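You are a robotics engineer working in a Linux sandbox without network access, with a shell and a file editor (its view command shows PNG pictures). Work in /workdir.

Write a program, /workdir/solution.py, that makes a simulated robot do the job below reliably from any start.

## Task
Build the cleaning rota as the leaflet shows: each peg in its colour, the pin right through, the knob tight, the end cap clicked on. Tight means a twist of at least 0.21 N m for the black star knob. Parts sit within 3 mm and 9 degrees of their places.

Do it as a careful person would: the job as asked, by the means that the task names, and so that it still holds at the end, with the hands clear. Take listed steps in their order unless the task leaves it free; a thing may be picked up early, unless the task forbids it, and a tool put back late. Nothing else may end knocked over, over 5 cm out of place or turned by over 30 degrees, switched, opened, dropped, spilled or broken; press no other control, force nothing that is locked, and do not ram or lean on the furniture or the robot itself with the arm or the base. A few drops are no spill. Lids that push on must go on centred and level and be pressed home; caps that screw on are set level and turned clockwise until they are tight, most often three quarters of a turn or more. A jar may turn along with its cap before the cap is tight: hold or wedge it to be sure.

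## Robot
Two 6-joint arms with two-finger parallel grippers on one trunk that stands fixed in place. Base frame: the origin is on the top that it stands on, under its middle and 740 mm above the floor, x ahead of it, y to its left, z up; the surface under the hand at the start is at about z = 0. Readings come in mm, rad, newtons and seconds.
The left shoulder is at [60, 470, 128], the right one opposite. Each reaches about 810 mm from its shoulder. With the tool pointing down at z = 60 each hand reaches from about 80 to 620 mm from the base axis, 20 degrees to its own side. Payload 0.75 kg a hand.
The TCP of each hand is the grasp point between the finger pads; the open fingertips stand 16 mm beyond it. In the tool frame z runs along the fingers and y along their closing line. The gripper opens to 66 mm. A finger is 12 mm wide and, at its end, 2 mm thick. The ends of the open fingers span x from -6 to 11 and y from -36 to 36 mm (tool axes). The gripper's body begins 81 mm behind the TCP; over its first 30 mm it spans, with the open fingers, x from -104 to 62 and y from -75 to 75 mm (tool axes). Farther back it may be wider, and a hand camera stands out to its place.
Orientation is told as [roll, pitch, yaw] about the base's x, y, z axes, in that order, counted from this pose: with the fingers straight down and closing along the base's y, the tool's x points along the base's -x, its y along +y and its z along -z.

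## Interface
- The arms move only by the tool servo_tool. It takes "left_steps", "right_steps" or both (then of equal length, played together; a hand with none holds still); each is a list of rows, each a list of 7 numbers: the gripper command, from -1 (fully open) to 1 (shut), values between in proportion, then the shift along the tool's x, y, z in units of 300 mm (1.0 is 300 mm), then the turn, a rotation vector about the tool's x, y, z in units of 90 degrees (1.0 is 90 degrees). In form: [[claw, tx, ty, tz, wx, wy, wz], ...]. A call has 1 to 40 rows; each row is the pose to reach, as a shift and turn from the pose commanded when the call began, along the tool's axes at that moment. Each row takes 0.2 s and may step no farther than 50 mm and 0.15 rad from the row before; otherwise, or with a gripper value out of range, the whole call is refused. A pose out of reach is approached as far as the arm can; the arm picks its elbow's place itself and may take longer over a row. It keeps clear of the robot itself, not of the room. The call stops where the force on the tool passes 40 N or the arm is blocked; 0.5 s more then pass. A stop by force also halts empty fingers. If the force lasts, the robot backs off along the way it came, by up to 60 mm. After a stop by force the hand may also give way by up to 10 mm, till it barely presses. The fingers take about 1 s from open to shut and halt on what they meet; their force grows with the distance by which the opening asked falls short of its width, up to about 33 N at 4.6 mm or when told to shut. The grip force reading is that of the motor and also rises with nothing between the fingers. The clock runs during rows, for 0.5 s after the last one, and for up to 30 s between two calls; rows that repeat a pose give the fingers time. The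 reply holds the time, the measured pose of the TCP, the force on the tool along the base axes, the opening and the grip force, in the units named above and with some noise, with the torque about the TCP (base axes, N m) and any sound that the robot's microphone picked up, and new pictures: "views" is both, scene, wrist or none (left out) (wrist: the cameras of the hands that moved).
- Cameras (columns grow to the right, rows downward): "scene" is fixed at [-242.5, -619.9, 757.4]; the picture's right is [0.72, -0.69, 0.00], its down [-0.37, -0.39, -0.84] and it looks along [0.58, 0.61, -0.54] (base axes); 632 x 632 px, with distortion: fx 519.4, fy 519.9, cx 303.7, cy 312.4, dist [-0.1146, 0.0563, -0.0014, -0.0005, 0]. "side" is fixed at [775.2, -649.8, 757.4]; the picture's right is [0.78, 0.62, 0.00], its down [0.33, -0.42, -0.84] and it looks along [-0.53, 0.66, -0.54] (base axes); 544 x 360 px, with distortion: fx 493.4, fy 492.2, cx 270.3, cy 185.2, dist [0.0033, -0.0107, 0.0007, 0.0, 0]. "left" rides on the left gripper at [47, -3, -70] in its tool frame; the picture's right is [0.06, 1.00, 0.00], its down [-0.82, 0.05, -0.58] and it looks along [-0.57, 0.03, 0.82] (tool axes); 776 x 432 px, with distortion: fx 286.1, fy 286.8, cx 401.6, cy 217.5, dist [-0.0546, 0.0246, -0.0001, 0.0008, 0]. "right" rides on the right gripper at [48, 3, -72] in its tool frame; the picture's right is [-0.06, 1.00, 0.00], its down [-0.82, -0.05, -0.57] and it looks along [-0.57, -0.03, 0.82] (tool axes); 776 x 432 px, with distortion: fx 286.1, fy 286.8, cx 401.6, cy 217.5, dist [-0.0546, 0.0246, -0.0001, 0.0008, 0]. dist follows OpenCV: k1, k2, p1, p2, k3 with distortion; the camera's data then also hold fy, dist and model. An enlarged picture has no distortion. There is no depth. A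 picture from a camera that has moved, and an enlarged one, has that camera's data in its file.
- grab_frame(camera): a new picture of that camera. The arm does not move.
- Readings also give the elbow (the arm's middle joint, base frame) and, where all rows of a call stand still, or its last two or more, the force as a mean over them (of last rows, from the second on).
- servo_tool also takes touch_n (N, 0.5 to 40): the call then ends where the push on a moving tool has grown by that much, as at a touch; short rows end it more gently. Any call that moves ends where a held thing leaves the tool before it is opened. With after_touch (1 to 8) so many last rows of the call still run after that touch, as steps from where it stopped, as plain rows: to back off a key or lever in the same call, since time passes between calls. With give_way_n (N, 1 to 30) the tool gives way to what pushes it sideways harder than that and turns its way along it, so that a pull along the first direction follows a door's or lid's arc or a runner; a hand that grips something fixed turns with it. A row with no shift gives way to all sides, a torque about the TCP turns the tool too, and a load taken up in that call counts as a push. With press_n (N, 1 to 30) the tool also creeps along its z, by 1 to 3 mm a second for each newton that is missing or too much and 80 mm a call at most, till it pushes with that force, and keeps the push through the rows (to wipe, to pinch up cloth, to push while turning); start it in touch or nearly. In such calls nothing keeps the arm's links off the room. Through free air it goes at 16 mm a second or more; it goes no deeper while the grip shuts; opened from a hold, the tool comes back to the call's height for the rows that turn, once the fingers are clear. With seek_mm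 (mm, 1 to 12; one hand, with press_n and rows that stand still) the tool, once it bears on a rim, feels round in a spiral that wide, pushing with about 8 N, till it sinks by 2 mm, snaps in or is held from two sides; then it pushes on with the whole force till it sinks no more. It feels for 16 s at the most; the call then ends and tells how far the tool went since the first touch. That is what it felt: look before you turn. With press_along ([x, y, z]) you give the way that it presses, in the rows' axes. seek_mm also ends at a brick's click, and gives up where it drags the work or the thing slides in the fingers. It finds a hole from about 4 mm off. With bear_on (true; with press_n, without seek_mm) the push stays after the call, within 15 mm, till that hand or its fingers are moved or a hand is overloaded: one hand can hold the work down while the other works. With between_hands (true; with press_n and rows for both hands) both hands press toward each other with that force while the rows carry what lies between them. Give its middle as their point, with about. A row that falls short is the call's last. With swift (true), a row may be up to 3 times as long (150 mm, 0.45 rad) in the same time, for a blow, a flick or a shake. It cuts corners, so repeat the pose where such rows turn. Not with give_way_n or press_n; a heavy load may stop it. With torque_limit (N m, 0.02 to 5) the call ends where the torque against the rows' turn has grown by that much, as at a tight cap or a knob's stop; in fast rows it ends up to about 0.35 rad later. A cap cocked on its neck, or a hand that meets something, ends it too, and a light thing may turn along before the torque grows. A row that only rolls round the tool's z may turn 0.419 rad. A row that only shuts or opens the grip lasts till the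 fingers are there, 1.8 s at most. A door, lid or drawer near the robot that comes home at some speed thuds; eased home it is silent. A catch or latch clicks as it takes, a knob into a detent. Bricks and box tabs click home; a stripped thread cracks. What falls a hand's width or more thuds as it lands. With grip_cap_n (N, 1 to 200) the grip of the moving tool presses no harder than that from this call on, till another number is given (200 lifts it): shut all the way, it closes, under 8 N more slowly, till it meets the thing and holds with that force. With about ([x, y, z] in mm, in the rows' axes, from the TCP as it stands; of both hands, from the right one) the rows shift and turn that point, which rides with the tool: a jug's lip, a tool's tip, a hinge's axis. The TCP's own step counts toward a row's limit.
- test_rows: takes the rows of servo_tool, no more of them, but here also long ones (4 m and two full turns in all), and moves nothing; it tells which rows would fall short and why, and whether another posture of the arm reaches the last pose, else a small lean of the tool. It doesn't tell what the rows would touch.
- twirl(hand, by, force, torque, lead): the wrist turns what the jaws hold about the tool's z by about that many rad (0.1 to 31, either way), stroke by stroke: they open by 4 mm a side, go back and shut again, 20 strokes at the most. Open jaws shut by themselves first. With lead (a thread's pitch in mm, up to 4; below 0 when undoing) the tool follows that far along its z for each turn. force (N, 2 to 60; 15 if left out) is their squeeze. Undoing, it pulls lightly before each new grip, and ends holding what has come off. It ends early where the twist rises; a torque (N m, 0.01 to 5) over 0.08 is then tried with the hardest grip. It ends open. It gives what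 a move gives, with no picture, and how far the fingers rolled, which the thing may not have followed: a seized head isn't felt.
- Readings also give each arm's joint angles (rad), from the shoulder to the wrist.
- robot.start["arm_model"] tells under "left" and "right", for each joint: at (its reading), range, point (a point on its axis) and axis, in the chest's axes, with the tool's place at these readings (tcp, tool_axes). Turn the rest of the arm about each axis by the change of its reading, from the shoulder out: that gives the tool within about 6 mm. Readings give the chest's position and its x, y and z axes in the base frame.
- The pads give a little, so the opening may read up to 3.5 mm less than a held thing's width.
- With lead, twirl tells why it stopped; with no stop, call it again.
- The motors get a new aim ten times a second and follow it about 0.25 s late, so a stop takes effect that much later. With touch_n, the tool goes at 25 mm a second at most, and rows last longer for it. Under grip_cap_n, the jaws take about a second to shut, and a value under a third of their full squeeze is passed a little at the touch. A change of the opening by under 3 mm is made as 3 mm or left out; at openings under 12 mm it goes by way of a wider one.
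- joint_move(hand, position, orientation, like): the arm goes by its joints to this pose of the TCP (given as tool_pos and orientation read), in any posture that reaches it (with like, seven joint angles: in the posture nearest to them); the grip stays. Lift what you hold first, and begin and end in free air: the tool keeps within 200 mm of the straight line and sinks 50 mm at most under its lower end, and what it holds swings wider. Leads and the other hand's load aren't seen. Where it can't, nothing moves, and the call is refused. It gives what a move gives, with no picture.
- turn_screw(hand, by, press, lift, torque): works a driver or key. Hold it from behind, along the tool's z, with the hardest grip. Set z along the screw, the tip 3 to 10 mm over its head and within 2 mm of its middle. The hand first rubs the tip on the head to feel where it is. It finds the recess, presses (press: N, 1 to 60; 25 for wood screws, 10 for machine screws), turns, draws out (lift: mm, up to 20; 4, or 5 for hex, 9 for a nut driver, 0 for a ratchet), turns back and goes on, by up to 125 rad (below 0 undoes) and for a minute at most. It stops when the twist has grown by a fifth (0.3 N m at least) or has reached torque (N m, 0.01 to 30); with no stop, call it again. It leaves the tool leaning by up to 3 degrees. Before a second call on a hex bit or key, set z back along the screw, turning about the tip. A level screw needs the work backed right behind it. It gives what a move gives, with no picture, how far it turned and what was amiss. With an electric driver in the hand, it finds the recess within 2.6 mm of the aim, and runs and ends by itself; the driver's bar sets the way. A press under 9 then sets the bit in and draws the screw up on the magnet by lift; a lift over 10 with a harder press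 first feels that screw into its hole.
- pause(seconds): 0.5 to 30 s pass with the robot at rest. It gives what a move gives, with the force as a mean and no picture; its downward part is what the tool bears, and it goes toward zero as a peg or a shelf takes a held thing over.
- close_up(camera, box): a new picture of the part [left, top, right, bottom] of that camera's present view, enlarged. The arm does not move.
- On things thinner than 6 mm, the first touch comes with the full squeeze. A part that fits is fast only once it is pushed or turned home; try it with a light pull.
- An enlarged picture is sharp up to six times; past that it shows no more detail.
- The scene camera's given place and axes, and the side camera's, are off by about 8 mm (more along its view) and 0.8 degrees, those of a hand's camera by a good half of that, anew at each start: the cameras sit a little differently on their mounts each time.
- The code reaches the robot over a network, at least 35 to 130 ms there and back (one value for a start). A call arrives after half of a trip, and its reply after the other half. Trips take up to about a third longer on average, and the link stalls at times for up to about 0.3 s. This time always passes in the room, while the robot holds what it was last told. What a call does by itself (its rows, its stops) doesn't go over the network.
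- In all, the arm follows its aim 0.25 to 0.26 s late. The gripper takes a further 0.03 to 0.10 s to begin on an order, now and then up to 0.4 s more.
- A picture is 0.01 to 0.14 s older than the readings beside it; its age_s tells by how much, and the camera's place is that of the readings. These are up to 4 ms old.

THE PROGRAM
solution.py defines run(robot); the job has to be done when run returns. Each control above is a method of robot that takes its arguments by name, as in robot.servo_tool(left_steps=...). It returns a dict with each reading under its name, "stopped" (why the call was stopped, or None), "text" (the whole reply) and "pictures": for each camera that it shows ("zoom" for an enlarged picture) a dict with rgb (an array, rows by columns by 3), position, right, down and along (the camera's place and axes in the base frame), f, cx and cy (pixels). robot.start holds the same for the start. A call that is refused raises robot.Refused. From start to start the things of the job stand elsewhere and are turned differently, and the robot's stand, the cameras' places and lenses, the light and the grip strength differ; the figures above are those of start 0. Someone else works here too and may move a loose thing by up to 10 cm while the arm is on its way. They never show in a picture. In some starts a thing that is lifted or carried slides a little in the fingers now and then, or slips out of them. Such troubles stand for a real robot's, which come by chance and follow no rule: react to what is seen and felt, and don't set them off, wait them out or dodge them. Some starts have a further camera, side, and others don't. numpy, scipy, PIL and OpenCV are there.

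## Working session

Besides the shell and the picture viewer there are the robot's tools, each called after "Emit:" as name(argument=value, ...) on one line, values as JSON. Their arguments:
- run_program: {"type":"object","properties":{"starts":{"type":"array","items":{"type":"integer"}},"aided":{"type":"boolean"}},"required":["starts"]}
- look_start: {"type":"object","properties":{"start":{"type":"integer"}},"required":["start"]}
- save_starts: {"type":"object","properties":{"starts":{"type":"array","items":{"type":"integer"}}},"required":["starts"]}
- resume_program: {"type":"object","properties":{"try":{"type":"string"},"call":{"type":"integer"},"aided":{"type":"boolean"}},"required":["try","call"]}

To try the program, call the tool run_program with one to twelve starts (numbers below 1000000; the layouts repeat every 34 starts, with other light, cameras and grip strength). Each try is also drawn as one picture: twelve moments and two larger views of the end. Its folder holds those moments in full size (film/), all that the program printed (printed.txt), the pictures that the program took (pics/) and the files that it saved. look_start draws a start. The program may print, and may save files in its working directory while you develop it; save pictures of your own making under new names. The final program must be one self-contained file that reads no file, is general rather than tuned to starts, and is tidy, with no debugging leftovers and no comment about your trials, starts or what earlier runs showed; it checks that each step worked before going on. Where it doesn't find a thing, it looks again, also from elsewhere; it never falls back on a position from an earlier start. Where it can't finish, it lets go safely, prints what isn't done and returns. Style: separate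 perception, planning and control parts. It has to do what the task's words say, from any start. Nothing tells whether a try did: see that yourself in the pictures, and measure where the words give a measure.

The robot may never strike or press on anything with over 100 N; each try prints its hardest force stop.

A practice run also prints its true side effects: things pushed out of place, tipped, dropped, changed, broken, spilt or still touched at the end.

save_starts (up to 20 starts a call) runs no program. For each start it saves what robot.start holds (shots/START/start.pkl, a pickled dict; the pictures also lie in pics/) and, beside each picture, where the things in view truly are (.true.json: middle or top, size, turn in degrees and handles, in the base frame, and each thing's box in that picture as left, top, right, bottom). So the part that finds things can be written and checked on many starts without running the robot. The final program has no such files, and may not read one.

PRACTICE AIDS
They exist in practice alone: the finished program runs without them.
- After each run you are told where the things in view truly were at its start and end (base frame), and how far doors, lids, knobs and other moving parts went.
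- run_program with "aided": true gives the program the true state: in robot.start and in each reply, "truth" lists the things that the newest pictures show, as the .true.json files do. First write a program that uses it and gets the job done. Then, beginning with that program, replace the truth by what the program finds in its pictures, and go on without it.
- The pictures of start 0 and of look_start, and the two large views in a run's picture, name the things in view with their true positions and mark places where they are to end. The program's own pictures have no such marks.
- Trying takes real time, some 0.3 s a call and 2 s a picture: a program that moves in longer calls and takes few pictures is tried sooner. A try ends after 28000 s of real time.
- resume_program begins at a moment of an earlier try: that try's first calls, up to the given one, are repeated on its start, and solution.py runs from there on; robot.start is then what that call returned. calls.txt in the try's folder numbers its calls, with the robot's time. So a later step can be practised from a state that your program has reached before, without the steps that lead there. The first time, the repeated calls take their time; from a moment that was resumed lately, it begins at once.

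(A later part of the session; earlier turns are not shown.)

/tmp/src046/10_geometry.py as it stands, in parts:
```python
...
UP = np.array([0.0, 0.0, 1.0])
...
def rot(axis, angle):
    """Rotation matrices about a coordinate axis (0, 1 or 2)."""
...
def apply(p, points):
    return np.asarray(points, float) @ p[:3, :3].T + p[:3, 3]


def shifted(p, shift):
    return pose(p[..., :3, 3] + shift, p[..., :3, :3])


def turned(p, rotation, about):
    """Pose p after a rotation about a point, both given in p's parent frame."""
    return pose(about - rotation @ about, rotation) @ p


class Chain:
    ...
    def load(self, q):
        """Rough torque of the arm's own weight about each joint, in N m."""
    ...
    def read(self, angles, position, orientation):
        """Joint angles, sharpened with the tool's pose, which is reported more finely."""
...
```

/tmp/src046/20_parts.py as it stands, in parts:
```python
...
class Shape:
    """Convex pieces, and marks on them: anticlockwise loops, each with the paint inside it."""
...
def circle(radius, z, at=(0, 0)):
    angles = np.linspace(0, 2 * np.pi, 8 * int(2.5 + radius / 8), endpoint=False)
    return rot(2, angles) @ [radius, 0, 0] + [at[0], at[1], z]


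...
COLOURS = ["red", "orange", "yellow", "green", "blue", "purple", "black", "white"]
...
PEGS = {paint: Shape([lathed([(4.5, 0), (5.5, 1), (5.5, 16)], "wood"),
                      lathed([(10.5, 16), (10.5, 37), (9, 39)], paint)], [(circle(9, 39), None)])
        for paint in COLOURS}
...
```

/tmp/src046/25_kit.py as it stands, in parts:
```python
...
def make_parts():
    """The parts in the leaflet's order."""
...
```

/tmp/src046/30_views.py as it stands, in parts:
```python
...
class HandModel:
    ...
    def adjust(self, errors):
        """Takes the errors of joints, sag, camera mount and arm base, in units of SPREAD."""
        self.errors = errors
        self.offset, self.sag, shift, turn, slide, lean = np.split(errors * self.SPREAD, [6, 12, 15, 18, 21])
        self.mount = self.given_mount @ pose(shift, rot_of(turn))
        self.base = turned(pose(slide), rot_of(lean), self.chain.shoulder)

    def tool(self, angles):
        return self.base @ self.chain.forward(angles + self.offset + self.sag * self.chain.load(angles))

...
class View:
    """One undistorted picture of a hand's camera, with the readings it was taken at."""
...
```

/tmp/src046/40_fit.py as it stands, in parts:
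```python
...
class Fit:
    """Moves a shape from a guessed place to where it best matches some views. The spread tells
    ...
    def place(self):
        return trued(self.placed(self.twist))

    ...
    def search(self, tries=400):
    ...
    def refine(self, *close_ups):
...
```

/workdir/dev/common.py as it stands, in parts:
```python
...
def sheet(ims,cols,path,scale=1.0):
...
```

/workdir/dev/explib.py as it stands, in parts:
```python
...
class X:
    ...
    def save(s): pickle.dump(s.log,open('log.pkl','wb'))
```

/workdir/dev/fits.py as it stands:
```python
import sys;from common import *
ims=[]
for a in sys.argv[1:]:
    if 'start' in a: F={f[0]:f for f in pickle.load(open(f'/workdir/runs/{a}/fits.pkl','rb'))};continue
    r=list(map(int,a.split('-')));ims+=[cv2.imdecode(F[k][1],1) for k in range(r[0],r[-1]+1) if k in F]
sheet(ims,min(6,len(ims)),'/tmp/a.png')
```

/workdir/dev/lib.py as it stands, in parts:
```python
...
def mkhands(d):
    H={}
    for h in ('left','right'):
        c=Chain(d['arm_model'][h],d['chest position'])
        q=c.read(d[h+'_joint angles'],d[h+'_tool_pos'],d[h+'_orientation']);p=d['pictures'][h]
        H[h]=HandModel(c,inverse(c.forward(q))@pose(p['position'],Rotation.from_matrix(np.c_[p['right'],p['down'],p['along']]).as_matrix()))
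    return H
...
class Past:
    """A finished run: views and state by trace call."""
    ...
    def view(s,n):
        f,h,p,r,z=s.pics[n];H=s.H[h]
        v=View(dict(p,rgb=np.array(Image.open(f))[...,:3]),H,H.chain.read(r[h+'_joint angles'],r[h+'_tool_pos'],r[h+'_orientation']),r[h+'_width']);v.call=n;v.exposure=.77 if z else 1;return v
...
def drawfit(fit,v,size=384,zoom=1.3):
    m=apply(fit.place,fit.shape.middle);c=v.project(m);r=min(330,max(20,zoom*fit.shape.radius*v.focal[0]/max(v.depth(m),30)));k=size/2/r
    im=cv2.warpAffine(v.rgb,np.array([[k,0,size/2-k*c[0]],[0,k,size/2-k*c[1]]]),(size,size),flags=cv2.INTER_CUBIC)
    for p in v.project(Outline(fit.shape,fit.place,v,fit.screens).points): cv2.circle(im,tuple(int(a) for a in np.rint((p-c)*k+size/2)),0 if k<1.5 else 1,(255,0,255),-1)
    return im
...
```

```bash
cd /workdir/dev; awk '$1>=867 && $1<=935' ../runs/046_start72/trace.txt | cut -c1-170
```

```text
867 BLACK PEG left 0.0 0.4  t1500 cpu142
870   track black peg  #292 s0.38 v0.72 [-1.6 0.5 0 0 0 0]
876   shut 19.2 [-0.4 1.2 -3.2] [0.2 -1.0 2.5]
878   held #293 s0.34 v0.41 [-0.6 -0.1 -0.4 0 -0.4 0] or #294 s0.49 v0.40 [-2.5 0.4 8.1 0 -14.9 0]
881   held #295 s0.25 v0.41 [0.0 -0.3 0.1 -0.2 0.2 0] or #296 s0.34 v0.46 [7.4 0 0.6 0 1.4 0]
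881   track board  #297 s0.81 v0.35 [-0.2 0.1 0.1 0 0 0]
881   track disc  #298 s0.76 v0.35 [0.1 -0.1 0.1 0.2 0.1 0.1]
882   down 28 1.14 -0.75 1.15 1.8
883   down 25 -0.00 0.32 -0.53 4.6
884   down 22 0.13 -0.24 0.19 3.7
886   held #299 s0.25 v0.40 [-0.1 -0.2 -0.1 0 -0.4 0] or #300 s0.39 v0.45 [7.1 -0.3 1.1 0 1.0 0]
886   track board  #301 s0.82 v0.33 [0.1 0 -0.1 0 0 -0.1]
886   track disc  #302 s0.76 v0.33 [0.0 0 0 0 0 0]
886    zoom #303 s0.75 v0.43 [0.1 0 -0.1 0 -0.1 0]
887   down 19.7 0.19 -0.29 0.19 4.6
888   down 17.6 -0.38 0.16 -0.34 3.5
889   down 15.5 0.19 -0.32 -0.05 5.0
890   dip #304 s0.77 v0.32 1.21 [0.3 0 -0.1 -0.1 1.2 0.1]
891   down 13.7 -0.21 -0.48 -0.20 5.6
892   dip #305 s0.78 v0.32 3.31 [-0.1 -0.2 -0.4 -0.2 3.3 -0.3]
892 BALK
895   held #306 s0.25 v0.40 [0 -0.1 0.1 0 -0.1 0] or #307 s0.34 v0.46 [4.6 -0.1 1.2 -0.1 -17.5 0]
895   track board  #308 s0.81 v0.34 [0.1 -0.1 -0.1 0 0 0.1]
895   track disc  #309 s0.77 v0.36 [0.3 -0.1 0.1 0 0.1 -0.5]
896   down 28 0.02 -0.02 -0.41 4.6
897   down 25 0.15 0.02 -0.18 4.4
898   down 22 0.23 -0.05 0.23 4.6
900   held #310 s0.26 v0.40 [0 0 -0.2 0.1 -0.2 0] or #311 s0.37 v0.47 [6.8 -0.3 1.8 -0.1 1.5 0]
900   track board  #312 s0.81 v0.34 [-0.2 0.3 0 0 0 0]
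900   track disc  #313 s0.77 v0.33 [0.1 0 -0.1 0 0 0]
900    zoom #314 s0.75 v0.43 [0.1 0 -0.1 0 -0.1 0]
901   down 19.7 -0.37 -0.49 0.71 3.8
902   down 17.6 -0.63 -0.31 -0.17 4.4
903   down 15.5 -1.02 0.19 -0.63 5.1
904   down 15 -0.55 -0.21 -0.15 3.5
907   held #315 s0.25 v0.40 [0 -0.1 -0.1 0.1 -0.2 0] or #316 s0.35 v0.45 [4.3 -0.1 1.5 -0.1 -17.8 0]
907   track board  #317 s0.81 v0.34 [-0.1 -0.1 0 0 0 0]
907   track disc  #318 s0.75 v0.35 [-0.1 0.2 0 0.1 0.1 0.9]
908   down 28 0.03 0.57 -0.92 3.7
909   down 25 0.63 0.04 0.27 4.9
910   down 22 -0.12 -0.29 0.11 3.5
912   held #319 s0.25 v0.40 [-0.1 -0.1 -0.1 0.1 -0.2 0] or #320 s0.33 v0.49 [4.5 -0.1 0.9 -0.1 -18.0 0]
912   track board  #321 s0.82 v0.34 [0.2 -0.1 -0.1 0 0 0]
912   track disc  #322 s0.76 v0.33 [0.0 0 0 0 0 0]
912    zoom #323 s0.75 v0.43 [0.1 0 0 -0.1 -0.1 0]
913   down 19.7 -0.01 -0.31 0.35 5.4
914   down 17.6 0.21 -0.57 1.55 2.2
915   down 15.5 0.34 -0.73 -0.35 3.4
916   down 15 0.42 -0.79 -0.23 4.2
919   held #324 s0.25 v0.41 [0.1 0 -0.1 0.2 0.4 0] or #325 s0.34 v0.49 [4.2 0.1 1.4 0 -18.1 0]
919   track board  #326 s0.81 v0.35 [0 0.2 0 0 0 0]
919   track disc  #327 s0.77 v0.36 [-0.1 -0.1 0.1 0 0.1 0.1]
920   down 28 0.53 0.01 -0.31 4.2
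921   down 25 -0.11 0.05 0.47 3.8
922   down 22 -0.43 -0.44 0.38 3.5
924   held #328 s0.26 v0.41 [-0.1 -0.1 0 0.1 0 0] or #329 s0.40 v0.45 [7.4 0 0.8 -0.1 1.5 0]
924   track board  #330 s0.82 v0.34 [0 -0.2 -0.1 0 0 0]
924   track disc  #331 s0.77 v0.33 [0.0 0 0 0 0.1 0]
924    zoom #332 s0.75 v0.43 [0.1 0 -0.1 0 -0.1 0]
925   down 19.7 -0.17 -0.53 0.74 4.0
926   down 17.6 -0.72 -0.08 -0.11 4.6
927   down 15.5 -0.59 -0.07 -0.88 4.9
928   down 15 -0.57 -0.11 -0.64 5.7
929   dip #333 s0.78 v0.32 1.60 [0.2 0 0 -0.2 1.6 0.1]
930   down 13.7 -1.09 -0.05 -0.78 6.0
931   dip #334 s0.78 v0.32 3.32 [0.0 -0.3 0 -0.5 3.3 -0.2]
931 BALK
934   held #335 s0.26 v0.41 [0.1 0 0.1 0.1 0.4 0] or #336 s0.32 v0.48 [4.0 0 1.3 0 -19.0 0]
934   track board  #337 s0.81 v0.35 [-0.2 0.1 0.1 0 0 0.1]
934   track disc  #338 s0.77 v0.36 [-0.1 0 0.1 0.1 0.1 0.2]
935   down 28 -0.17 0.14 -0.42 4.1
```

```bash
cd /workdir/dev; python3 fits.py 046_start72 292-296 299-300 306-307 310-311; python3 - <<'E'
from lib import *
P=Past('046_start72')
for n in (870,878,881,886,890,892):
    print(n,[(t['centre'],t['tilt']) for t in P.L[n][2].get('truth',[]) if 'black room' in t['name']], P.S[n+1]['parts']['black peg']['place'][:3,3] if P.S[n+1]['parts']['black peg']['place'] is not None else apply(P.view(n).tool@P.S[n+1]['load'][1],[0,0,19.5]))
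E
```

```text
870 [([204.0, -68.0, 20.0], 180)] [205.47 -66.3    0.03]
878 [([205.0, -70.0, 67.0], 180)] [205.5  -69.07  67.32]
881 [([347.0, 200.0, 74.0], 179)] [348.63 201.31  74.11]
886 [([349.0, 200.0, 63.0], 180)] [350.32 200.33  63.02]
890 [([349.0, 199.0, 57.0], 180)] [350.43 200.38  56.97]
892 [([349.0, 199.0, 55.0], 180)] [350.84 200.01  55.33]
```

View /tmp/a.png

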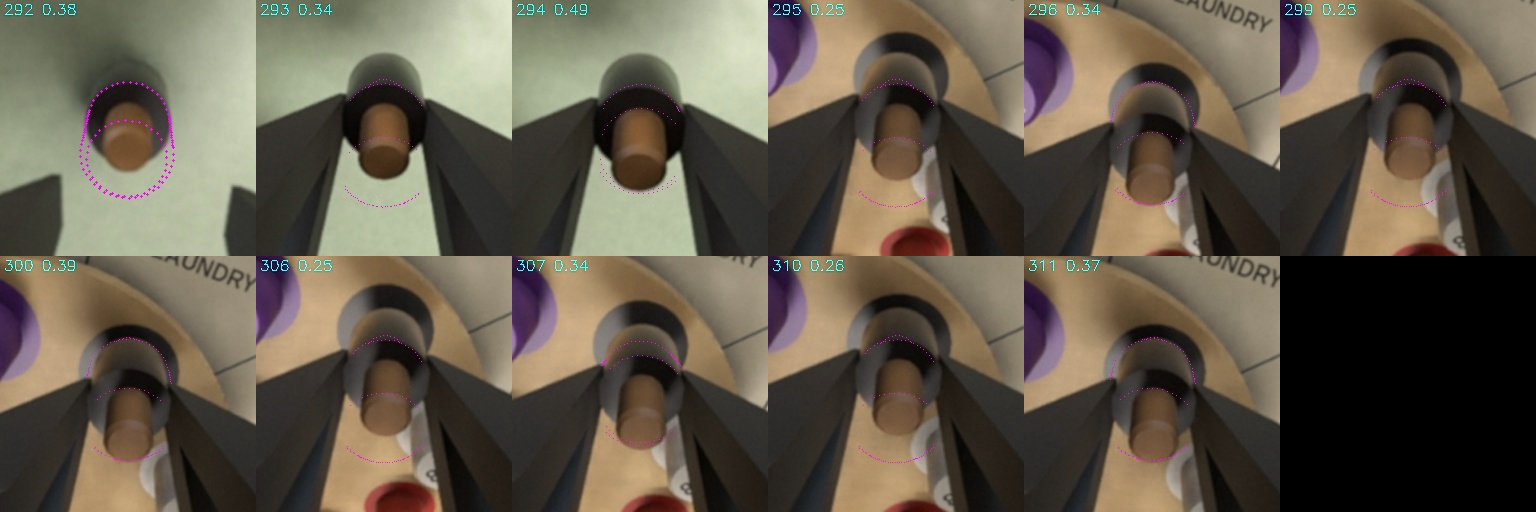

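```bash
cd /workdir/dev; cat two.sh t103.py; cat src/35* 2>/dev/null; cat ../src/35_colour.py ../src/45_votes.py
```

```text
#!/bin/bash
HALF=0 python3 "$@" > /tmp/h0 2>&1 & HALF=1 python3 "$@" > /tmp/h1 2>&1; wait; cat /tmp/h0 /tmp/h1
from lib import *
NAMES=None
def tname(p,T):
    k={'pin':'lock pin','plate':'plate','disc':'disc','cap':'end cap'}.get(p.name,p.name)
    c=[t for n,t in T.items() if (n.startswith(p.name.split()[0]) and 'room' in n if p.is_peg else k in n)]
    return c[0] if c else None
for P,n,V,sc,T in surveys(*sys.argv[1:]):
    votes=Votes(V);F={};find=sc.find;sc.named['pin'].refuted=()
    def f(parts,votes,least):
        find(parts,votes,least)
        for p,fit in sc.fits: F.setdefault(p.name,[]).append(fit)
    sc.find=f;t0=time.process_time();sc.take_stock(votes);o=['%.0fs'%(time.process_time()-t0)]
    for p in sc.holders+sc.parts:
        if p.built: continue
        t=tname(p,T) if p in sc.parts else None
        if p.place is None: o.append(p.name+' MISSING');continue
        d=length(p.middle-t['centre']) if t else 0
        rival=[f for f in F[p.name] if length(apply(f.place,p.shape.middle)-p.middle)>25 and is_vacant(f,sc.things())]
        r=max([f.score for f in rival],default=0)
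        if d>(28 if p.name=='pointer' else 9) or r>.7*p.score or p.name in('pin','block'): o.append('%s %.2f/%.2f%s'%(p.name[:5],p.score,r,' OFF%d'%d if d>9 else ''))
    print(P.run[1:3]+P.run[9:].rjust(3,'_'),*o,flush=True)

# ======================================================================================
# Perception: colours
# ======================================================================================

PAINTS = COLOURS + ["grey", "table", "wood", "teal", "cream", "steel", "ink", None]
# How much a pixel that is named by one paint speaks for another; plain paints show as mere edges.
ALIKE = {"white": {"grey": 0.8}, "black": {"grey": 0.6}, "cream": {"white": 1, "grey": 0.8},
         "steel": {"white": 1, "grey": 1, "black": 0.7, "wood": 0.4}, "orange": {"wood": 0.3}, "wood": {"orange": 0.6},
         "teal": {"blue": 0.5, "black": 0.6}}
LIKENESS = np.array([[ALIKE.get(a, {}).get(b, a == b) for b in PAINTS] for a in PAINTS], np.float32)
PLAIN = np.array([paint in ("ink", None) for paint in PAINTS])
UNPAINTED = PLAIN + 0.6 * np.array([paint == "steel" for paint in PAINTS])
SHADE = np.array([{"ink": 1, "cream": -1}.get(paint, 0) for paint in PAINTS])


def name_colours(rgb, table):
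    """The paint of each pixel, judged against the colour that the table has for this camera."""
    balance = (np.array([0.915, 1.0, 0.885]) / table).astype(np.float32)
    red, green, blue = cv2.split(cv2.GaussianBlur(rgb * balance, (0, 0), 0.8))
    light = (red + green + blue) / 3
    warm, sunny = (red - green) / (light + 0.15), ((red + green) / 2 - blue) / (light + 0.15)
    depth, hue = cv2.cartToPolar(warm, sunny, angleInDegrees=True)
    faded = light / (light + 0.15)
    in_the_open = np.hypot(warm + 0.1 * faded, 0.7 * (sunny - 0.09 * faded)) < 0.055 * faded
    lit_by_wood = np.hypot(warm + 0.058 * faded, 0.5 * (sunny - 0.165 * faded)) < 0.033 * faded
    rules = [("white", rgb.min(2) > 235),
             ("table", (in_the_open | lit_by_wood) & (light > 0.22)),
             ("black", (depth < 0.18) & (light < 0.55)),
             ("grey", (depth < 0.18) & (light < 0.95)),
             ("white", depth < 0.18),
             ("red", ((hue < 40) | (hue > 345)) & (depth > 0.3)),
             ("orange", (hue < 64) & (depth > 0.72)),
             ("yellow", (hue > 70) & (hue < 115) & (depth > 0.48)),
             ("wood", (hue < 115) | (hue > 345)),
             ("green", hue < 190), ("teal", hue < 233), ("blue", hue < 272)]
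    return np.select([rule for _, rule in rules], [PAINTS.index(paint) for paint, _ in rules],
                     PAINTS.index("purple")).astype(np.uint8)


def table_colour(views):
    """The commonest colour where these views meet the table."""
    pixels, colours = np.mgrid[4:views[0].size[0]:8, 4:views[0].size[1]:8].reshape(2, -1).T, []
    for view in views:
        x, y, _ = view.at_height(pixels, 0).T
        on_table = (x > 0) & (x < 480) & (y > -380) & (y < 750) & read_at(view.free, pixels)
        colours.append(read_at(cv2.blur(view.rgb, (5, 5)), pixels[on_table]))
    colours = np.vstack(colours).astype(float)
    colours = colours[(colours.min(1) > 50) & (colours.max(1) < 245)]
    tints = np.log(colours[:, ::2] / colours[:, 1:2])
    greenish = tints.sum(1) < np.percentile(tints.sum(1), 50)
    for reach in (0.1, 0.06, 0.04):
        greenish = length(tints - np.median(tints[greenish], 0)) < reach
    return np.median(colours[greenish], 0)


def read_at(image, pixels):
    """The image's values at the nearest pixels."""
    column, row = np.moveaxis(np.rint(pixels).astype(int), -1, 0)
    return image[row.clip(0, image.shape[0] - 1), column.clip(0, image.shape[1] - 1)]


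# ======================================================================================
# Perception: searching the table
# ======================================================================================

def from_above(points):
    """How points lie in the picture of a camera high above the origin."""
    return points[:, :2] * [1, -1] / (1 - points[:, 2:] / 5000)


class Votes:
    """For each cell of the space just above the table, how many views see each paint there."""

    CORNER, CELL, SIZE = np.array([-120.0, -510.0, 0.0]), np.array([3.0, 3.0, 4.0]), (290, 470, 16)

    def __init__(self, views):
        self.views, self.counts = views, np.zeros((PAINTS.index("cream"), *self.SIZE), np.uint8)
        for view in views:
            labels = np.where(view.free, view.labels + 1, 0).astype(np.uint8)
            lens = np.vstack([np.c_[np.diag(view.focal), view.centre], UP]) @ view.camera[:3, :3].T
            near = length(self.spots(0) - view.eye) < 1.9 * view.eye[2]
            for level in range(self.SIZE[2]):
                corner = self.CORNER + level * self.CELL * UP - view.eye
                mapping = lens @ np.c_[np.diag(self.CELL)[:, [1, 0]], corner]
                seen = near * cv2.warpPerspective(labels, mapping, self.SIZE[1::-1],
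                                                  flags=cv2.INTER_NEAREST | cv2.WARP_INVERSE_MAP)
                cells = np.nonzero(seen)
                self.counts[(seen[cells] - 1, *cells, level)] += 1
        self.total, self.shares = self.counts.sum(0, np.uint8), {}

    def spots(self, z):
        return np.dstack([*np.indices(self.SIZE[:2]), np.zeros(self.SIZE[:2])]) * self.CELL + self.CORNER + z * UP

    def share(self, paint):
        if paint not in self.shares:
            votes = sum(weight * count for weight, count in zip(LIKENESS[PAINTS.index(paint)], self.counts) if weight)
            self.shares[paint] = (votes / (self.total + np.float32(0.7))).astype(np.float16)
        return self.shares[paint]

    def heights(self):
        """How high things may stand, given that no view sees the table through them."""
        return self.CELL[2] * np.cumprod((self.share("table") < 0.15) & (self.total > 0), 2, np.uint8).sum(2)

    @classmethod
    def cells(cls, points):
        return np.rint((points - cls.CORNER) / cls.CELL).astype(int)

    @classmethod
    def read(cls, field, point):
        """The value that a map of the table, or of the space above it, has nearest to a point."""
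        return field[tuple(cls.cells(point).clip(0, np.subtract(cls.SIZE, 1))[:field.ndim])]

    @classmethod
    def footprint(cls, pieces):
        mask = np.zeros(cls.SIZE[:2], np.uint8)
        for corners in pieces:
            cv2.fillConvexPoly(mask, cv2.convexHull(cls.cells(corners)[:, 1::-1].astype(np.int32)), 1)
        return mask > 0

    def guesses(self, shape, posture, ground, odds):
        """The likeliest places of a shape in a posture, best first, as (merit, place). The ground gives
        the height of what it may rest on, and is NaN where it cannot be; the odds weigh each spot."""
        inset = max(2.5, shape.radius / 20)
        points, tangents, paints = shape.rims(posture, from_above, 2.5 * inset)
        points, inward, paints = (a[~PLAIN[paints]] for a in (points, unit(np.cross(UP, tangents)), paints))
        main = np.bincount(paints).argmax()
        spots = self.blots(PAINTS[main], points[paints == main], ground)
        even = np.ptp(length(points[paints == main, :2])) < 1 and shape.radius < 50
        yaws = np.linspace(0, 2 * np.pi, 1 if even else int(3 * shape.radius / inset), endpoint=False)
        merits, strides = np.zeros((len(spots), len(yaws)), np.float32), np.array(self.total.strides)
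        starts = (self.cells(spots) @ strides)[:, None]
        for sign, step in ((1, inset), (-1, -1.6 * inset)):
            for probe, paint in zip(points + step * inward - 0.5 * UP, paints):
                reach = self.cells(rot(2, yaws) @ probe + self.CORNER) @ strides
                merits += sign / len(points) * self.share(PAINTS[paint]).take(starts + reach, mode="clip")
        merits *= odds[tuple(self.cells(spots).T[:2])][:, None]
        found = []
        while len(found) < 6 and merits.max(initial=0) > 0.05:
            spot, turn = np.unravel_index(merits.argmax(), merits.shape)
            found.append((merits[spot, turn], pose(spots[spot], rot(2, yaws[turn])) @ posture))
            merits[np.outer(length(spots - spots[spot]) < shape.radius, np.cos(yaws - yaws[turn]) > -0.5)] = 0
        return found

    def blots(self, paint, rim, ground):
        """The spots on the ground over which the paint gathers in about the size of a rim."""
        spots, size = self.spots(np.nan_to_num(ground)[..., None]), length(rim[:, :2]).mean()
        level = self.cells(spots + rim[:, 2].mean() * UP)[..., 2:].clip(0, self.SIZE[2] - 1)
        blot = np.take_along_axis(self.share(paint), level, 2)[..., 0].astype(np.float32) * (ground >= 0)
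        blot = ndimage.uniform_filter(ndimage.maximum_filter(blot, 3), int(size / 2)) * (ground >= 0)
        hopeful = (blot > 0.2) & (blot > 0.8 * ndimage.maximum_filter(blot, int(size / 2)))
        inside = ndimage.minimum_filter(np.ones_like(hopeful), int(size), mode="constant")
        return spots[ndimage.binary_dilation(hopeful, iterations=2) & inside & (ground >= 0)]
```

```bash
cd /workdir/dev; cat > t141.py <<'E'
from lib import *
# cache: take views and held views of small parts
import copy
def tname(p,T):
    k={'pin':'lock pin','cap':'end cap'}.get(p.name,p.name)
    c=[t for t in T if (t['name'].startswith(p.name.split()[0]) and 'room' in t['name'] if p.is_peg else k in t['name'])]
    return c[0] if c else None
PARTS={p.name:p for p in make_parts()};D=[]
for d in sorted(sum((glob.glob('/workdir/runs/%s/state.pkl'%p) for p in sys.argv[1:]),[])):
    run=d.split('/')[-2];P=Past(run);F={f[0]:f for f in pickle.load(open(f'/workdir/runs/{run}/fits.pkl','rb'))}
    ep=None
    for k,t in enumerate(P.T):
        if t[1]=='shut' and P.T[k-1][1]=='track':
            u=P.T[k-1];n=int(u[0]);nm=u[2]+' peg'*(u[3]=='peg');num=int([x for x in u if x[0]=='#'][0][1:]);tr=tname(PARTS[nm],P.L[n][2].get('truth',[]))
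            f,h,p,r,z=P.pics[n];H=P.H[h]
            def pack(n):
                f,h,p,r,z=P.pics[n];return (f,p,H.chain.read(r[h+'_joint angles'],r[h+'_tool_pos'],r[h+'_orientation']),r[h+'_width'],z)
            ep=dict(run=run,name=nm,call=n,side=h,start={k:v for k,v in P.L[0][2].items() if k!='truth'},errors=H.errors,table=H.table,view=pack(n),guess=F[num][2],place=F[num][3],truth=tr,held=[]);D.append(ep)
        if t[1]=='held' and ep:
            n=int(t[0]);z=P.pics[n][4];num=int(t[2][1:]);m=n-z
            ep['held'].append(dict(call=m,view=pack(m),zoom=pack(n) if z else None,guess=F[num][2],slid='SLID' in t,truth=tname(PARTS[ep['name']],P.L[m][2].get('truth',[]))))
pickle.dump(D,open('/tmp/takes.pkl','wb'));print(len(D))
E
time python3 t141.py '03[789]*' '04[016]*'
cat > tk.py <<'E'
from lib import *
D=pickle.load(open('/tmp/takes.pkl','rb'));PARTS={p.name:p for p in make_parts()};_H={}
k0=os.environ.get('HALF')
if k0: D=D[int(k0)::2]
def mkview(ep,pk):
    key=ep['run'],ep['side']
    if key not in _H: H=_H[key]=mkhands(ep['start'])[ep['side']];H.adjust(ep['errors']);H.table=ep['table']
    f,p,q,w,z=pk;v=View(dict(p,rgb=np.array(Image.open(f))[...,:3]),_H[key],q,w);v.exposure=.77 if z else 1;return v
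E
cat > t142.py <<'E'
from tk import *
def peg(paint,marks): return Shape(PEGS[paint].solids,marks)
VAR={p:[peg(p,[(circle(9,39),None)]),peg(p,[(circle(9,39),None),(circle(10.5,16),None)])] for p in COLOURS}
for ep in D:
    p=PARTS[ep['name']]
    if not p.is_peg or not ep['truth']: continue
    tilt=np.degrees(np.arccos(np.clip(ep['place'][2,2],-1,1)));paint=p.name.split()[0]
    if tilt<10 and ep['place'][2,3]>3 and paint not in('black','white'): continue
    v=mkview(ep,ep['view']);o=[]
    for sh in VAR[paint]:
        for pl in (ep['place'],ep['place']@turned(np.eye(4),rot(0,np.pi),sh.middle)):
            o.append(Fit(sh,pl,[v],[3,3,.2,0,0,3*(abs(pl[2,2])<.9)]).search().refine().score)
    if o[0]<o[1]+.2 or o[2]<o[3]+.2 or abs(tilt-ep['truth']['tilt'])>20: print(ep['run'][1:],ep['call'],paint,'%.0f'%tilt,ep['truth']['tilt'],'z%.0f'%ep['place'][2,3],np.array(o))
E
time bash two.sh t142.py
```

```text
906
37_start14 417 black 0 0 z6 [0.59 0.39 0.63 0.43]
37_start9 411 black 0 0 z-0 [0.58 0.44 0.63 0.45]
38_start11 822 blue 90 90 z11 [0.29 0.15 0.31 0.23]
38_start16 1004 blue 13 83 z18 [0.37 0.23 0.4  0.26]
38_start16 1169 blue 17 91 z22 [0.4  0.24 0.4  0.3 ]
40_start10 498 black 0 0 z-0 [0.48 0.32 0.52 0.43]
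41_start53 543 black 0 0 z5 [0.54 0.51 0.59 0.58]
46_start104 489 black 0 0 z5 [0.55 0.49 0.59 0.58]
46_start133 463 black 0 0 z5 [0.56 0.32 0.61 0.42]
46_start133 648 orange 3 180 z-12 [0.51 0.37 0.52 0.42]
46_start133 1047 black 0 0 z-0 [0.45 0.33 0.5  0.43]
46_start72 870 black 0 180 z0 [0.39 0.61 0.47 0.68]
46_start86 519 black 0 0 z5 [0.59 0.54 0.63 0.61]
37_start6 285 white 90 90 z10 [0.67 0.5  0.7  0.36]
38_start11 342 black 0 0 z6 [0.61 0.4  0.65 0.46]
38_start11 542 black 180 180 z56 [0.49 0.37 0.56 0.39]
38_start19 498 blue 90 90 z10 [0.85 0.7  0.85 0.35]
38_start20 365 black 0 0 z6 [0.56 0.4  0.61 0.45]
39_start23 394 black 0 0 z6 [0.57 0.37 0.61 0.43]
40_start11 617 black 0 0 z6 [0.6  0.41 0.65 0.45]
40_start12 478 black 0 0 z-0 [0.47 0.22 0.46 0.32]
40_start31 524 black 0 0 z6 [0.57 0.33 0.62 0.44]
40_start31 1071 black 0 0 z0 [0.56 0.33 0.59 0.45]
41_start47 498 black 0 0 z6 [0.66 0.52 0.68 0.57]
46_start133 484 black 0 0 z-0 [0.54 0.28 0.56 0.4 ]
46_start133 988 black 90 90 z48 [0.36 0.22 0.36 0.33]
46_start72 846 black 90 90 z10 [0.38 0.28 0.46 0.31]
46_start72 1183 black 0 0 z-0 [0.48 0.33 0.52 0.4 ]
46_start95 1101 blue 18 18 z31 [0.48 0.32 0.51 0.44]
real	0m21.339s
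user	0m19.543s
sys	0m1.402s

real	0m32.373s
user	1m0.395s
sys	0m2.434s
```

```bash
cd /workdir/dev; cat > t142.py <<'E'
from tk import *
def flipped(shape,place):
    new=place@turned(np.eye(4),rot(0,np.pi),shape.solids[-1].corners.mean(0))
    return shifted(new,(apply(place,shape.corners)[:,2].min()-apply(new,shape.corners)[:,2].min())*UP)
ims=[]
for ep in D:
    p=PARTS[ep['name']]
    if 180 not in p.tilts and p.name!='knob': continue
    tilt=np.degrees(np.arccos(np.clip(ep['place'][2,2],-1,1)));paint=p.name.split()[0]
    if tilt<10 and ep['place'][2,3]>3 and p.is_peg and paint not in('black','white'): continue
    v=mkview(ep,ep['view']);sh=p.shape;tt=ep['truth']['tilt'] if ep['truth'] else tilt
    f=[Fit(sh,pl,[v],[3,3,.2,0,0,3*(abs(pl[2,2])<.9)]).search().refine() for pl in (ep['place'],flipped(sh,ep['place']))];o=[x.score for x in f]
    if o[0]<o[1]+.1 or abs(tilt-tt)>20: print(ep['run'][1:],ep['call'],paint,'%.0f'%tilt,tt,'z%.0f'%ep['place'][2,3],np.array(o))
    if ep['run']=='046_start72' and ep['call'] in (846,870): ims+=[drawfit(x,v,300,1.6) for x in f]
    if ims: sheet(ims,4,'/tmp/a%s.png'%k0)
E
time bash two.sh t142.py; python3 -c "
from PIL import Image;import numpy as np
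Image.fromarray(np.vstack([np.array(Image.open('/tmp/a%d.png'%k)) for k in (0,1)])).save('/tmp/a.png')"
```

```text
37_start18 238 pin 0 85 z4 [0.43 0.3 ]
38_start11 822 blue 90 90 z11 [0.29 0.26]
38_start16 1004 blue 13 83 z18 [0.37 0.23]
38_start16 1169 blue 17 91 z22 [0.4  0.27]
38_start20 285 red 90 90 z10 [0.77 0.67]
39_start23 608 knob 0 0 z-0 [0.55 0.51]
41_start36 415 green 90 90 z10 [0.62 0.56]
41_start50 215 pin 84 84 z4 [0.48 0.38]
41_start53 543 black 0 0 z5 [0.54 0.51]
41_start60 905 black 90 91 z47 [0.48 0.39]
41_start60 962 blue 90 90 z47 [0.62 0.55]
46_start104 489 black 0 0 z5 [0.55 0.49]
46_start133 648 orange 3 180 z-12 [0.51 0.36]
46_start133 1499 orange 90 90 z48 [0.48 0.38]
46_start72 870 black 0 180 z0 [0.39 0.61]
46_start72 1521 knob 0 0 z-0 [0.51 0.47]
46_start75 311 white 90 90 z10 [0.8 0.7]
46_start86 519 black 0 0 z5 [0.59 0.54]
37_start14 576 knob 0 0 z-0 [0.54 0.46]
37_start18 436 pin 0 85 z4 [0.43 0.31]
38_start19 341 red 90 90 z9 [0.8 0.7]
38_start19 1015 orange 90 90 z48 [0.55 0.49]
40_start32 625 knob 0 0 z-1 [0.72 0.66]
46_start133 988 black 90 90 z48 [0.36 0.31]
46_start72 846 black 90 90 z10 [0.38 0.6 ]
46_start95 1275 yellow 90 90 z48 [0.55 0.48]
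real	0m34.513s
user	1m4.525s
sys	0m0.997s
```

View /tmp/a.png

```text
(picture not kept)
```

```bash
cd /workdir; cat src/60_plan.py; cat dev/ed.py
```

```text
# ======================================================================================
# Planning
# ======================================================================================

@functools.cache
def gripper_balls():
    """Balls that cover the shut gripper: x, y, z, radius, and the side that they open to."""
    balls = [(-55, 0, -112, 24, 0), (-84, 0, -108, 26, 0), (47, 0, -76, 19, 0), (33, 0, -92, 18, 0)]
    balls += [(x, y, -88, 17, 0) for x in (-21, -4, 12) for y in np.linspace(-66, 66, 9)]
    for piece, spacing in zip(finger_pieces(0), [3, 6, 9, 10, 10, 10] * 2):
        balls += [(*point, (spacing - 3) / 3, np.sign(point[1])) for point in Solid(piece).skin(spacing)]
    return np.array(balls)


class Body:
    """An arm with its fingers at some opening, and what it holds, among obstacles."""

    def __init__(self, hand, opening, obstacles, load=None):
        self.hand, self.obstacles, balls = hand, obstacles, gripper_balls()
        self.centres = balls[:, :3] + np.outer(balls[:, 4], [0, opening / 2, 0])
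        self.radii = balls[:, 3]
        if load is not None:
            skin = apply(load.place, load.shape.skin)
            self.centres, self.radii = np.vstack([self.centres, skin]), np.r_[self.radii, np.zeros(len(skin))]

    def reaches(self, angles):
        chain = self.hand.chain
        return (((angles > chain.low + 0.08) & (angles < chain.high - 0.08)).all(-1)
                & (abs(angles[..., 3]) < 2.0) & (angles[..., 4] > 0.3) & (chain.stretch(angles) < 0.99))

    def gap(self, angles, limit=20.0):
        """For each set of joint angles, the least gap to any obstacle, and the least to the table."""
        chain = self.hand.chain
        elbow, wrist, _, _ = chain.skeleton(angles + self.hand.offset)
        tool = self.hand.tool(angles)
        links = [np.linspace(*ends, 6, axis=1) for ends in (((chain.shoulder + elbow) / 2, elbow), (elbow, wrist),
                                                            (wrist, tool[:, :3, 3] - 135 * tool[:, :3, 2]))]
        centres = np.hstack([self.centres @ tool[:, :3, :3].transpose(0, 2, 1) + tool[:, None, :3, 3], *links])
        radii = np.r_[self.radii, np.full(18, 52)]
        gaps = [(clearance(self.obstacles, centres[:, some], limit + radii[some].max()) - radii[some]).min(1)
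                for some in (radii < 5, radii >= 5)]
        return np.minimum(*gaps), (centres[..., 2] - radii).min(1)

    def strain(self, angles):
        """How awkward each posture is."""
        return (0.1 * (angles[..., 3] / 1.2) ** 2 + 0.1 * (angles[..., 5] / 2.2) ** 4 + 0.03 / angles[..., 4] ** 2
                + 0.3 * ((self.hand.chain.stretch(angles) - 0.9).clip(0) / 0.07) ** 2)

    def rate(self, tools, rise, floor=0.0, care=0.0):
        """The cost of working at each pose and coming to it from above; infinite where that fails.
        Careful work needs an upright hand and a well bent arm, since these move most exactly."""
        costs, angles = np.full(tools.shape[:-2], np.inf), self.hand.solve(tools)
        raised = self.hand.solve(shifted(tools, rise * UP))
        lean = angle_of(-tools[..., 2, 2])
        slant = angle_of(tools[..., 2, :3] @ unit(self.hand.mount[:3, 3] - PAD))
        able = self.reaches(angles) & self.reaches(raised) & (abs(raised - angles) < 1).all(-1) & (lean < 1.1)
        lowest = (tools[able][:, 2, :3] @ self.centres.T + tools[able][:, 2, 3:] - self.radii).min(1)
        able[able] = lowest > floor + 0.2
        if able.any():
            gap = self.gap(angles[able], 12.0)[0]
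            costs[able] = (self.strain(angles[able]) + 0.5 * lean[able] ** 2 + 2 * (slant[able] - 0.7).clip(0) ** 2
                           + np.where(gap > 0.3, 3 / (1 + gap.clip(0)) ** 1.5, np.inf))
            stretch = self.hand.chain.stretch(angles[able])
            costs[able] += care * (4 * lean[able] ** 2 + 2 * ((stretch - 0.79).clip(0) / 0.06) ** 2)
        return costs

    def ladder(self, angles):
        """Postures that lead from this one upward, and then inward to a tucked one."""
        chain, rungs = self.hand.chain, [angles]
        tool = chain.forward(angles)
        inward = unit((chain.shoulder - tool[:3, 3]) * [1, 1, 0]) * (chain.stretch(angles) > 0.6)
        for rise, retreat in ((25, 0), (60, 0), (100, 25), (160, 70)):
            rung = chain.solve(shifted(tool, rise * UP + retreat * inward))
            if self.reaches(rung) and abs(rung - rungs[-1]).max() < 1:
                rungs.append(rung)
        return rungs + [np.r_[np.clip(angles[0], -1.1, 1.1), -0.25, 1.8, 0, 1.6, angles[5]]]

    def route(self, start, goal):
        """The cheapest joint waypoints from one posture to another, or None if all are blocked."""
        def cost(a, b, pace, least):
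            far = length(np.subtract(*self.hand.chain.forward([a, b])[:, :3, 3])) + 60 * length(b - a)
            gap = np.minimum(*self.gap(np.linspace(a, b, int(far / pace) + 3)[1:], 30.0))
            return far * (1 + 0.03 * ((30 - gap).clip(0) ** 2).mean()) + 1e6 * (gap.min() < least)

        if not np.isfinite(goal).all():
            return None
        ups, downs = self.ladder(start), self.ladder(goal)
        climbs = [np.cumsum([0] + [cost(a, b, 14, least - 2) for a, b in zip(rungs, rungs[1:])])
                  for rungs, least in ((ups, min(np.min(self.gap(start[None])), 0)), (downs, 0))]
        best, route, margin = 1e6, None, np.clip(self.gap(np.array([start, goal]))[0].min() - 1, 0.5, 4)
        for i, j in sorted(np.ndindex(len(ups), len(downs)), key=sum):
            total = climbs[0][i] + climbs[1][j]
            if total < best and (total := total + cost(ups[i], downs[j], 20, margin)) < best:
                best, route = total, ups[1:i + 1] + downs[j::-1]
        return route


PITCHES = [0, 180, *np.outer([15, 28, 37, 45, 53, 70, 87, 105, 120, 130, 137, 143, 162], [1, -1]).flat]
FINGER_ROOM = 9.0
CRAMPED = 6.0, 7.5, (0, 1.5, 3)     # finger room, step and backs of the grips on a part that is hard to get at


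@dataclasses.dataclass
class Transfer:
    """One arm takes a part with a grip and brings it to a rest, or else to its place on the board."""
    hand: HandModel
    grip: np.ndarray
    width: float
    opening: float
    rest: np.ndarray
    cost: float         # of the whole way to the board
    risk: float         # the share of it that comes from taking the part


class Grips:
    """Poses of the tool in a part's frame, each drawn back from its full depth by one of some distances.
    Those in a column differ only by the part's symmetry. A pinch, given as a spot and the angle by which
    the closing line slopes, takes the place of the part's proper hold."""

    def __init__(self, part, hands, obstacles, room=FINGER_ROOM, step=15, backs=(0,), pinch=None):
        self.part, self.room, self.stride = part, room, round(15 / step)
        pitch, self.backs = np.array([(np.radians(angle), back) for angle in PITCHES for back in backs
                                      if pinch or abs(angle) <= part.pitch]).T
        spots, slope = pinch or (part.hold + np.outer(5 * (abs(np.cos(pitch)) + abs(np.sin(pitch))), UP), 0)
        upright = rot(2, np.radians(part.yaws or np.arange(0, 360, step)))[:, None] @ TOOL_DOWN
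        turns = upright @ rot(0, slope) @ rot(1, pitch)
        self.poses = pose(spots + part.lead * upright[..., 0] - turns @ PAD - self.backs[:, None] * turns[..., 2], turns)
        if part.yaws:
            self.poses, self.backs = self.poses.reshape(1, -1, 4, 4), np.tile(self.backs, len(part.yaws))
        self.bodies = [Body(hand, part.width + room, obstacles) for hand in hands]

    def rate(self, place, rise=45, stride=1, **options):
        tools = levelled(self.part, place) @ self.poses[::stride]
        return np.array([body.rate(tools, rise, **options) for body in self.bodies]) + 0.2 * self.backs

    def placing(self, place, **options):
        """The cost of holding the part at a place, for each hand and column."""
        return self.rate(place, stride=self.stride, **options).min(1)

    def taking(self):
        """The cost of each grip where the part is. After setbacks, chance lets other grips have a turn."""
        part = self.part
        costs = self.rate(part.place, floor=min(apply(part.place, part.shape.corners)[:, 2].min(), 1.5))
        return costs + 0.2 * part.setbacks * np.random.default_rng(part.setbacks).random(costs.shape)

    def cheapest(self, ways):
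        """The best transfer, given the further costs of going to each rest."""
        part, costs = self.part, np.array([self.taking + cost[:, None] for cost, _ in ways])
        way, hand, row, column = np.unravel_index(costs.argmin(), costs.shape)
        grip = inverse(part.place) @ levelled(part, part.place) @ self.poses[row, column]
        return Transfer(self.bodies[hand].hand, grip, part.width, part.width + self.room, ways[way][1], costs.min(),
                        self.taking[hand, row, column] if np.isfinite(costs.min()) else np.inf)


def levelled(part, place):
    """The same place of a round part, spun so that its x axis is level."""
    if part.yaws or abs(place[2, 2]) > 0.98:
        return place
    across = unit(np.cross(UP, place[:3, 2]))
    return pose(place[:3, 3], np.c_[across, np.cross(place[:3, 2], across), place[:3, 2]])


def free_spots(radius, hands, obstacles):
    """Roomy spots on the table: one near each arm, and some that both can reach."""
    spots = np.mgrid[40:480:15, -200:620:15, 12:13].reshape(3, -1).T.astype(float)
    room = clearance(obstacles, spots, 90.0)
    far = [abs(length((spots - hand.chain.shoulder)[:, :2]) - 380) for hand in hands]
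    chosen = []
    for reach in (*far, *[np.max(far, 0)] * 4):
        merit = room - 0.5 * (reach - 120).clip(0) - 1e3 * (room < radius + 5)
        for spot in chosen:
            merit -= 1e3 * (length(spots - spot) < 70)
        if merit.max() > -200:
            chosen.append(spots[merit.argmax()] * [1, 1, 0])
    return chosen


def rests(part, hands, obstacles):
    """Free places on the table where a part can be put down to be taken anew."""
    postures = [posture for tilt, posture in zip(part.tilts, part.postures)
                if tilt in (0, part.pitch) or 80 < tilt <= part.pitch - 45]
    return [pose(spot, rot(2, yaw)) @ posture
            for spot in free_spots(part.shape.radius, hands, obstacles) for posture in postures
            for yaw in np.radians(np.arange(0, 360, 360 if posture[2, 2] > 0.9 and not part.yaws else 30))]


def rests_as_held(load, hands, obstacles):
    """Places on the table where a load can be let go from a hand that points straight down."""
    posture = pose(rotation=TOOL_DOWN) @ load.place
    lowest = min(apply(posture, load.shape.corners)[:, 2].min(), -FINGER_END[2] - 1)
    return [pose(spot - lowest * UP) @ posture for spot in free_spots(load.shape.radius, hands, obstacles)]


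def first_move(grips, goal, places):
    """The first transfer of the cheapest way to bring a part to its goal, by way of three rests at most."""
    part = grips.part
    fitting = np.mean([grips.placing(goal @ pose(part.drop * UP, rot(1, dive)), rise=part.entry - part.drop + 25,
                                     care=part.care) for dive in {-part.dive, part.dive}], 0)
    # Seen much from the side, a part is hard to centre. Seen from straight behind, a head hides how its stem points.
    slant = angle_of(grips.poses[0, :, 2, :3] @ unit(grips.bodies[0].hand.mount[:3, 3] - PAD))
    fitting += 6 * (slant.clip(0.55, 0.9) - 0.55) ** 2
    if part.is_peg or part.shape is PIN:
        fitting += 0.5 * np.exp(-(slant / 0.22) ** 2)
    ways = [(fitting, None)]
    if places and grips.cheapest(ways).cost > 1.3:
        resting = np.array([grips.placing(place) for place in places])
        onward, hops = 1 + (resting + fitting).min((1, 2)), 1 + (resting[:, None] + resting).min((2, 3))
        for _ in range(2):
            onward = np.minimum(onward, (hops + onward).min(1))
        ways += zip(resting + onward[:, None, None], places)
    return grips.cheapest(ways)


def makeshift_moves(part, hands, obstacles, places):
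    """Transfers that only bring a round, lying part into the open: it is pinched across
    its foot, from end to end, or slantwise across its head."""
    places = [place for place in places if abs(place[2, 2]) < 0.2]
    if part.yaws or abs(part.place[2, 2]) > 0.5 or not places:
        return
    foot, head = (part.shape.solids[k].corners for k in (0, -1))
    slant = np.arctan2(*np.ptp(head, axis=0)[[2, 0]])
    for corners, slope in ((foot, 0), (part.shape.corners, np.pi / 2), (head, slant), (head, -slant)):
        pinched = dataclasses.replace(part, width=np.ptp(corners @ rot(0, slope)[:, 1]))
        grips = Grips(pinched, hands, [*obstacles, part], *CRAMPED, ((corners.min(0) + corners.max(0)) / 2, slope))
        if np.isfinite(grips.taking).any():
            yield grips.cheapest([(grips.placing(place), place) for place in places[:24]])


def plan_transfer(part, goal, hands, obstacles):
    """Tries roomy, deep grips first. Tight, shallow or makeshift ones are for a part that is hard to get at."""
    places = rests(part, hands, obstacles)
    best = first_move(Grips(part, hands, obstacles), goal, places)
    if best.cost > 5:
        cramped = first_move(Grips(part, hands, obstacles, *CRAMPED), goal, places)
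        best = cramped if cramped.cost + 0.5 < best.cost else best
    if best.risk > 2.8:
        safer = [move for move in makeshift_moves(part, hands, obstacles, places) if move.risk + 1 < best.risk]
        best = min(safer, key=lambda move: move.cost, default=best)
    return best if np.isfinite(best.cost) else None


def handiest(part, held, places, body, drop, rise):
    """Of some places for a held part, and their equals by its symmetry, the one that suits the arm best."""
    spins = pose(rotation=rot(2, np.radians(np.arange(0, 360, 360 if part.yaws else 7.5))))
    places = (np.reshape(places, (-1, 1, 4, 4)) @ spins).reshape(-1, 4, 4)
    costs = body.rate(shifted(places, (drop + 2) * UP) @ inverse(held), rise - drop, care=part.care * (drop > 0))
    return places[costs.argmin()] if np.isfinite(costs).any() else None


def above(hand, spot, roll):
    """The posture with the tool pointing straight down at a spot, and its last joint at an angle."""
    return np.r_[hand.solve(pose(spot, TOOL_DOWN))[:5], roll]


# Postures from which the hands' cameras cover the table with much overlap: bearing from the shoulder,
# distance, lean outward, lean sideways and roll of the tool (degrees and mm).
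STATIONS = {
    "left": [(30, 250, 0, 0, 70), (45, 200, -15, 0, 0), (25, 360, 5, 0, 0), (15, 380, 15, 15, -70),
             (0, 300, -10, -15, 0), (-15, 390, 15, 0, 0), (-20, 240, 0, 0, -80), (-50, 200, -20, 0, 0),
             (-40, 400, 0, -15, 80), (-45, 500, 25, 0, 0), (-55, 340, -10, 15, 0), (-60, 470, 15, 0, 0),
             (-65, 430, 0, 0, -70), (-85, 300, -15, 0, 0), (-80, 420, 0, 0, 70)],
    "right": [(20, 380, 15, 0, 0), (30, 260, 0, 0, 70), (45, 220, -15, 0, 0), (42, 480, 25, 0, 0),
              (45, 400, 0, 15, -70), (55, 360, -10, -15, 0), (65, 430, 0, 0, 70), (80, 300, -15, 0, 0),
              (81, 400, 0, 0, -70)]}
PARKED = np.array([0, -0.3, 1.75, 0, 1.7, 0])
ROLL_REACH = 3.5 * LOBE
# Along the tool's x and y: by how much a load looks nearer to the camera than it is,
# and where to try in turn if it does not go in. The camera is least sure along x.
PARALLAX = np.array([0.2, 0])
SEARCH = np.array([(0, 0), (0.5, 0), (-0.7, 0), (1.5, 0), (0, 1), (0, -1), (-1.7, 0), (2.5, 0),
                   (1.3, 1), (1.3, -1), (-1.3, 1), (-1.3, -1), (0, 0), (0, 0)])
GIVE_UP = 5
ROUNDS = 16
ROUNDS = 7  # DEV


def station(chain, bearing, distance, *turns):
    bearing, lean, sideways, roll = np.radians([bearing, *turns])
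    return chain.solve(pose(chain.shoulder * [1, 1, 0] + rot(2, bearing) @ [distance, 0, 255],
                            rot(2, bearing) @ rot(1, -lean) @ rot(0, sideways) @ rot(2, roll) @ TOOL_DOWN))
def sub(p,a,b):
    p='/workdir/src/'+p.removesuffix('.py')+'.py';s=open(p).read();assert s.count(a)==1,(p,a,s.count(a));open(p,'w').write(s.replace(a,b))
def cut(p,a,z,b):
    p='/workdir/src/'+p.removesuffix('.py')+'.py';s=open(p).read();assert s.count(a)==1,(p,a);i=s.index(a);j=s.index(z,i) if z else len(s);open(p,'w').write(s[:i]+b+s[j:])
```

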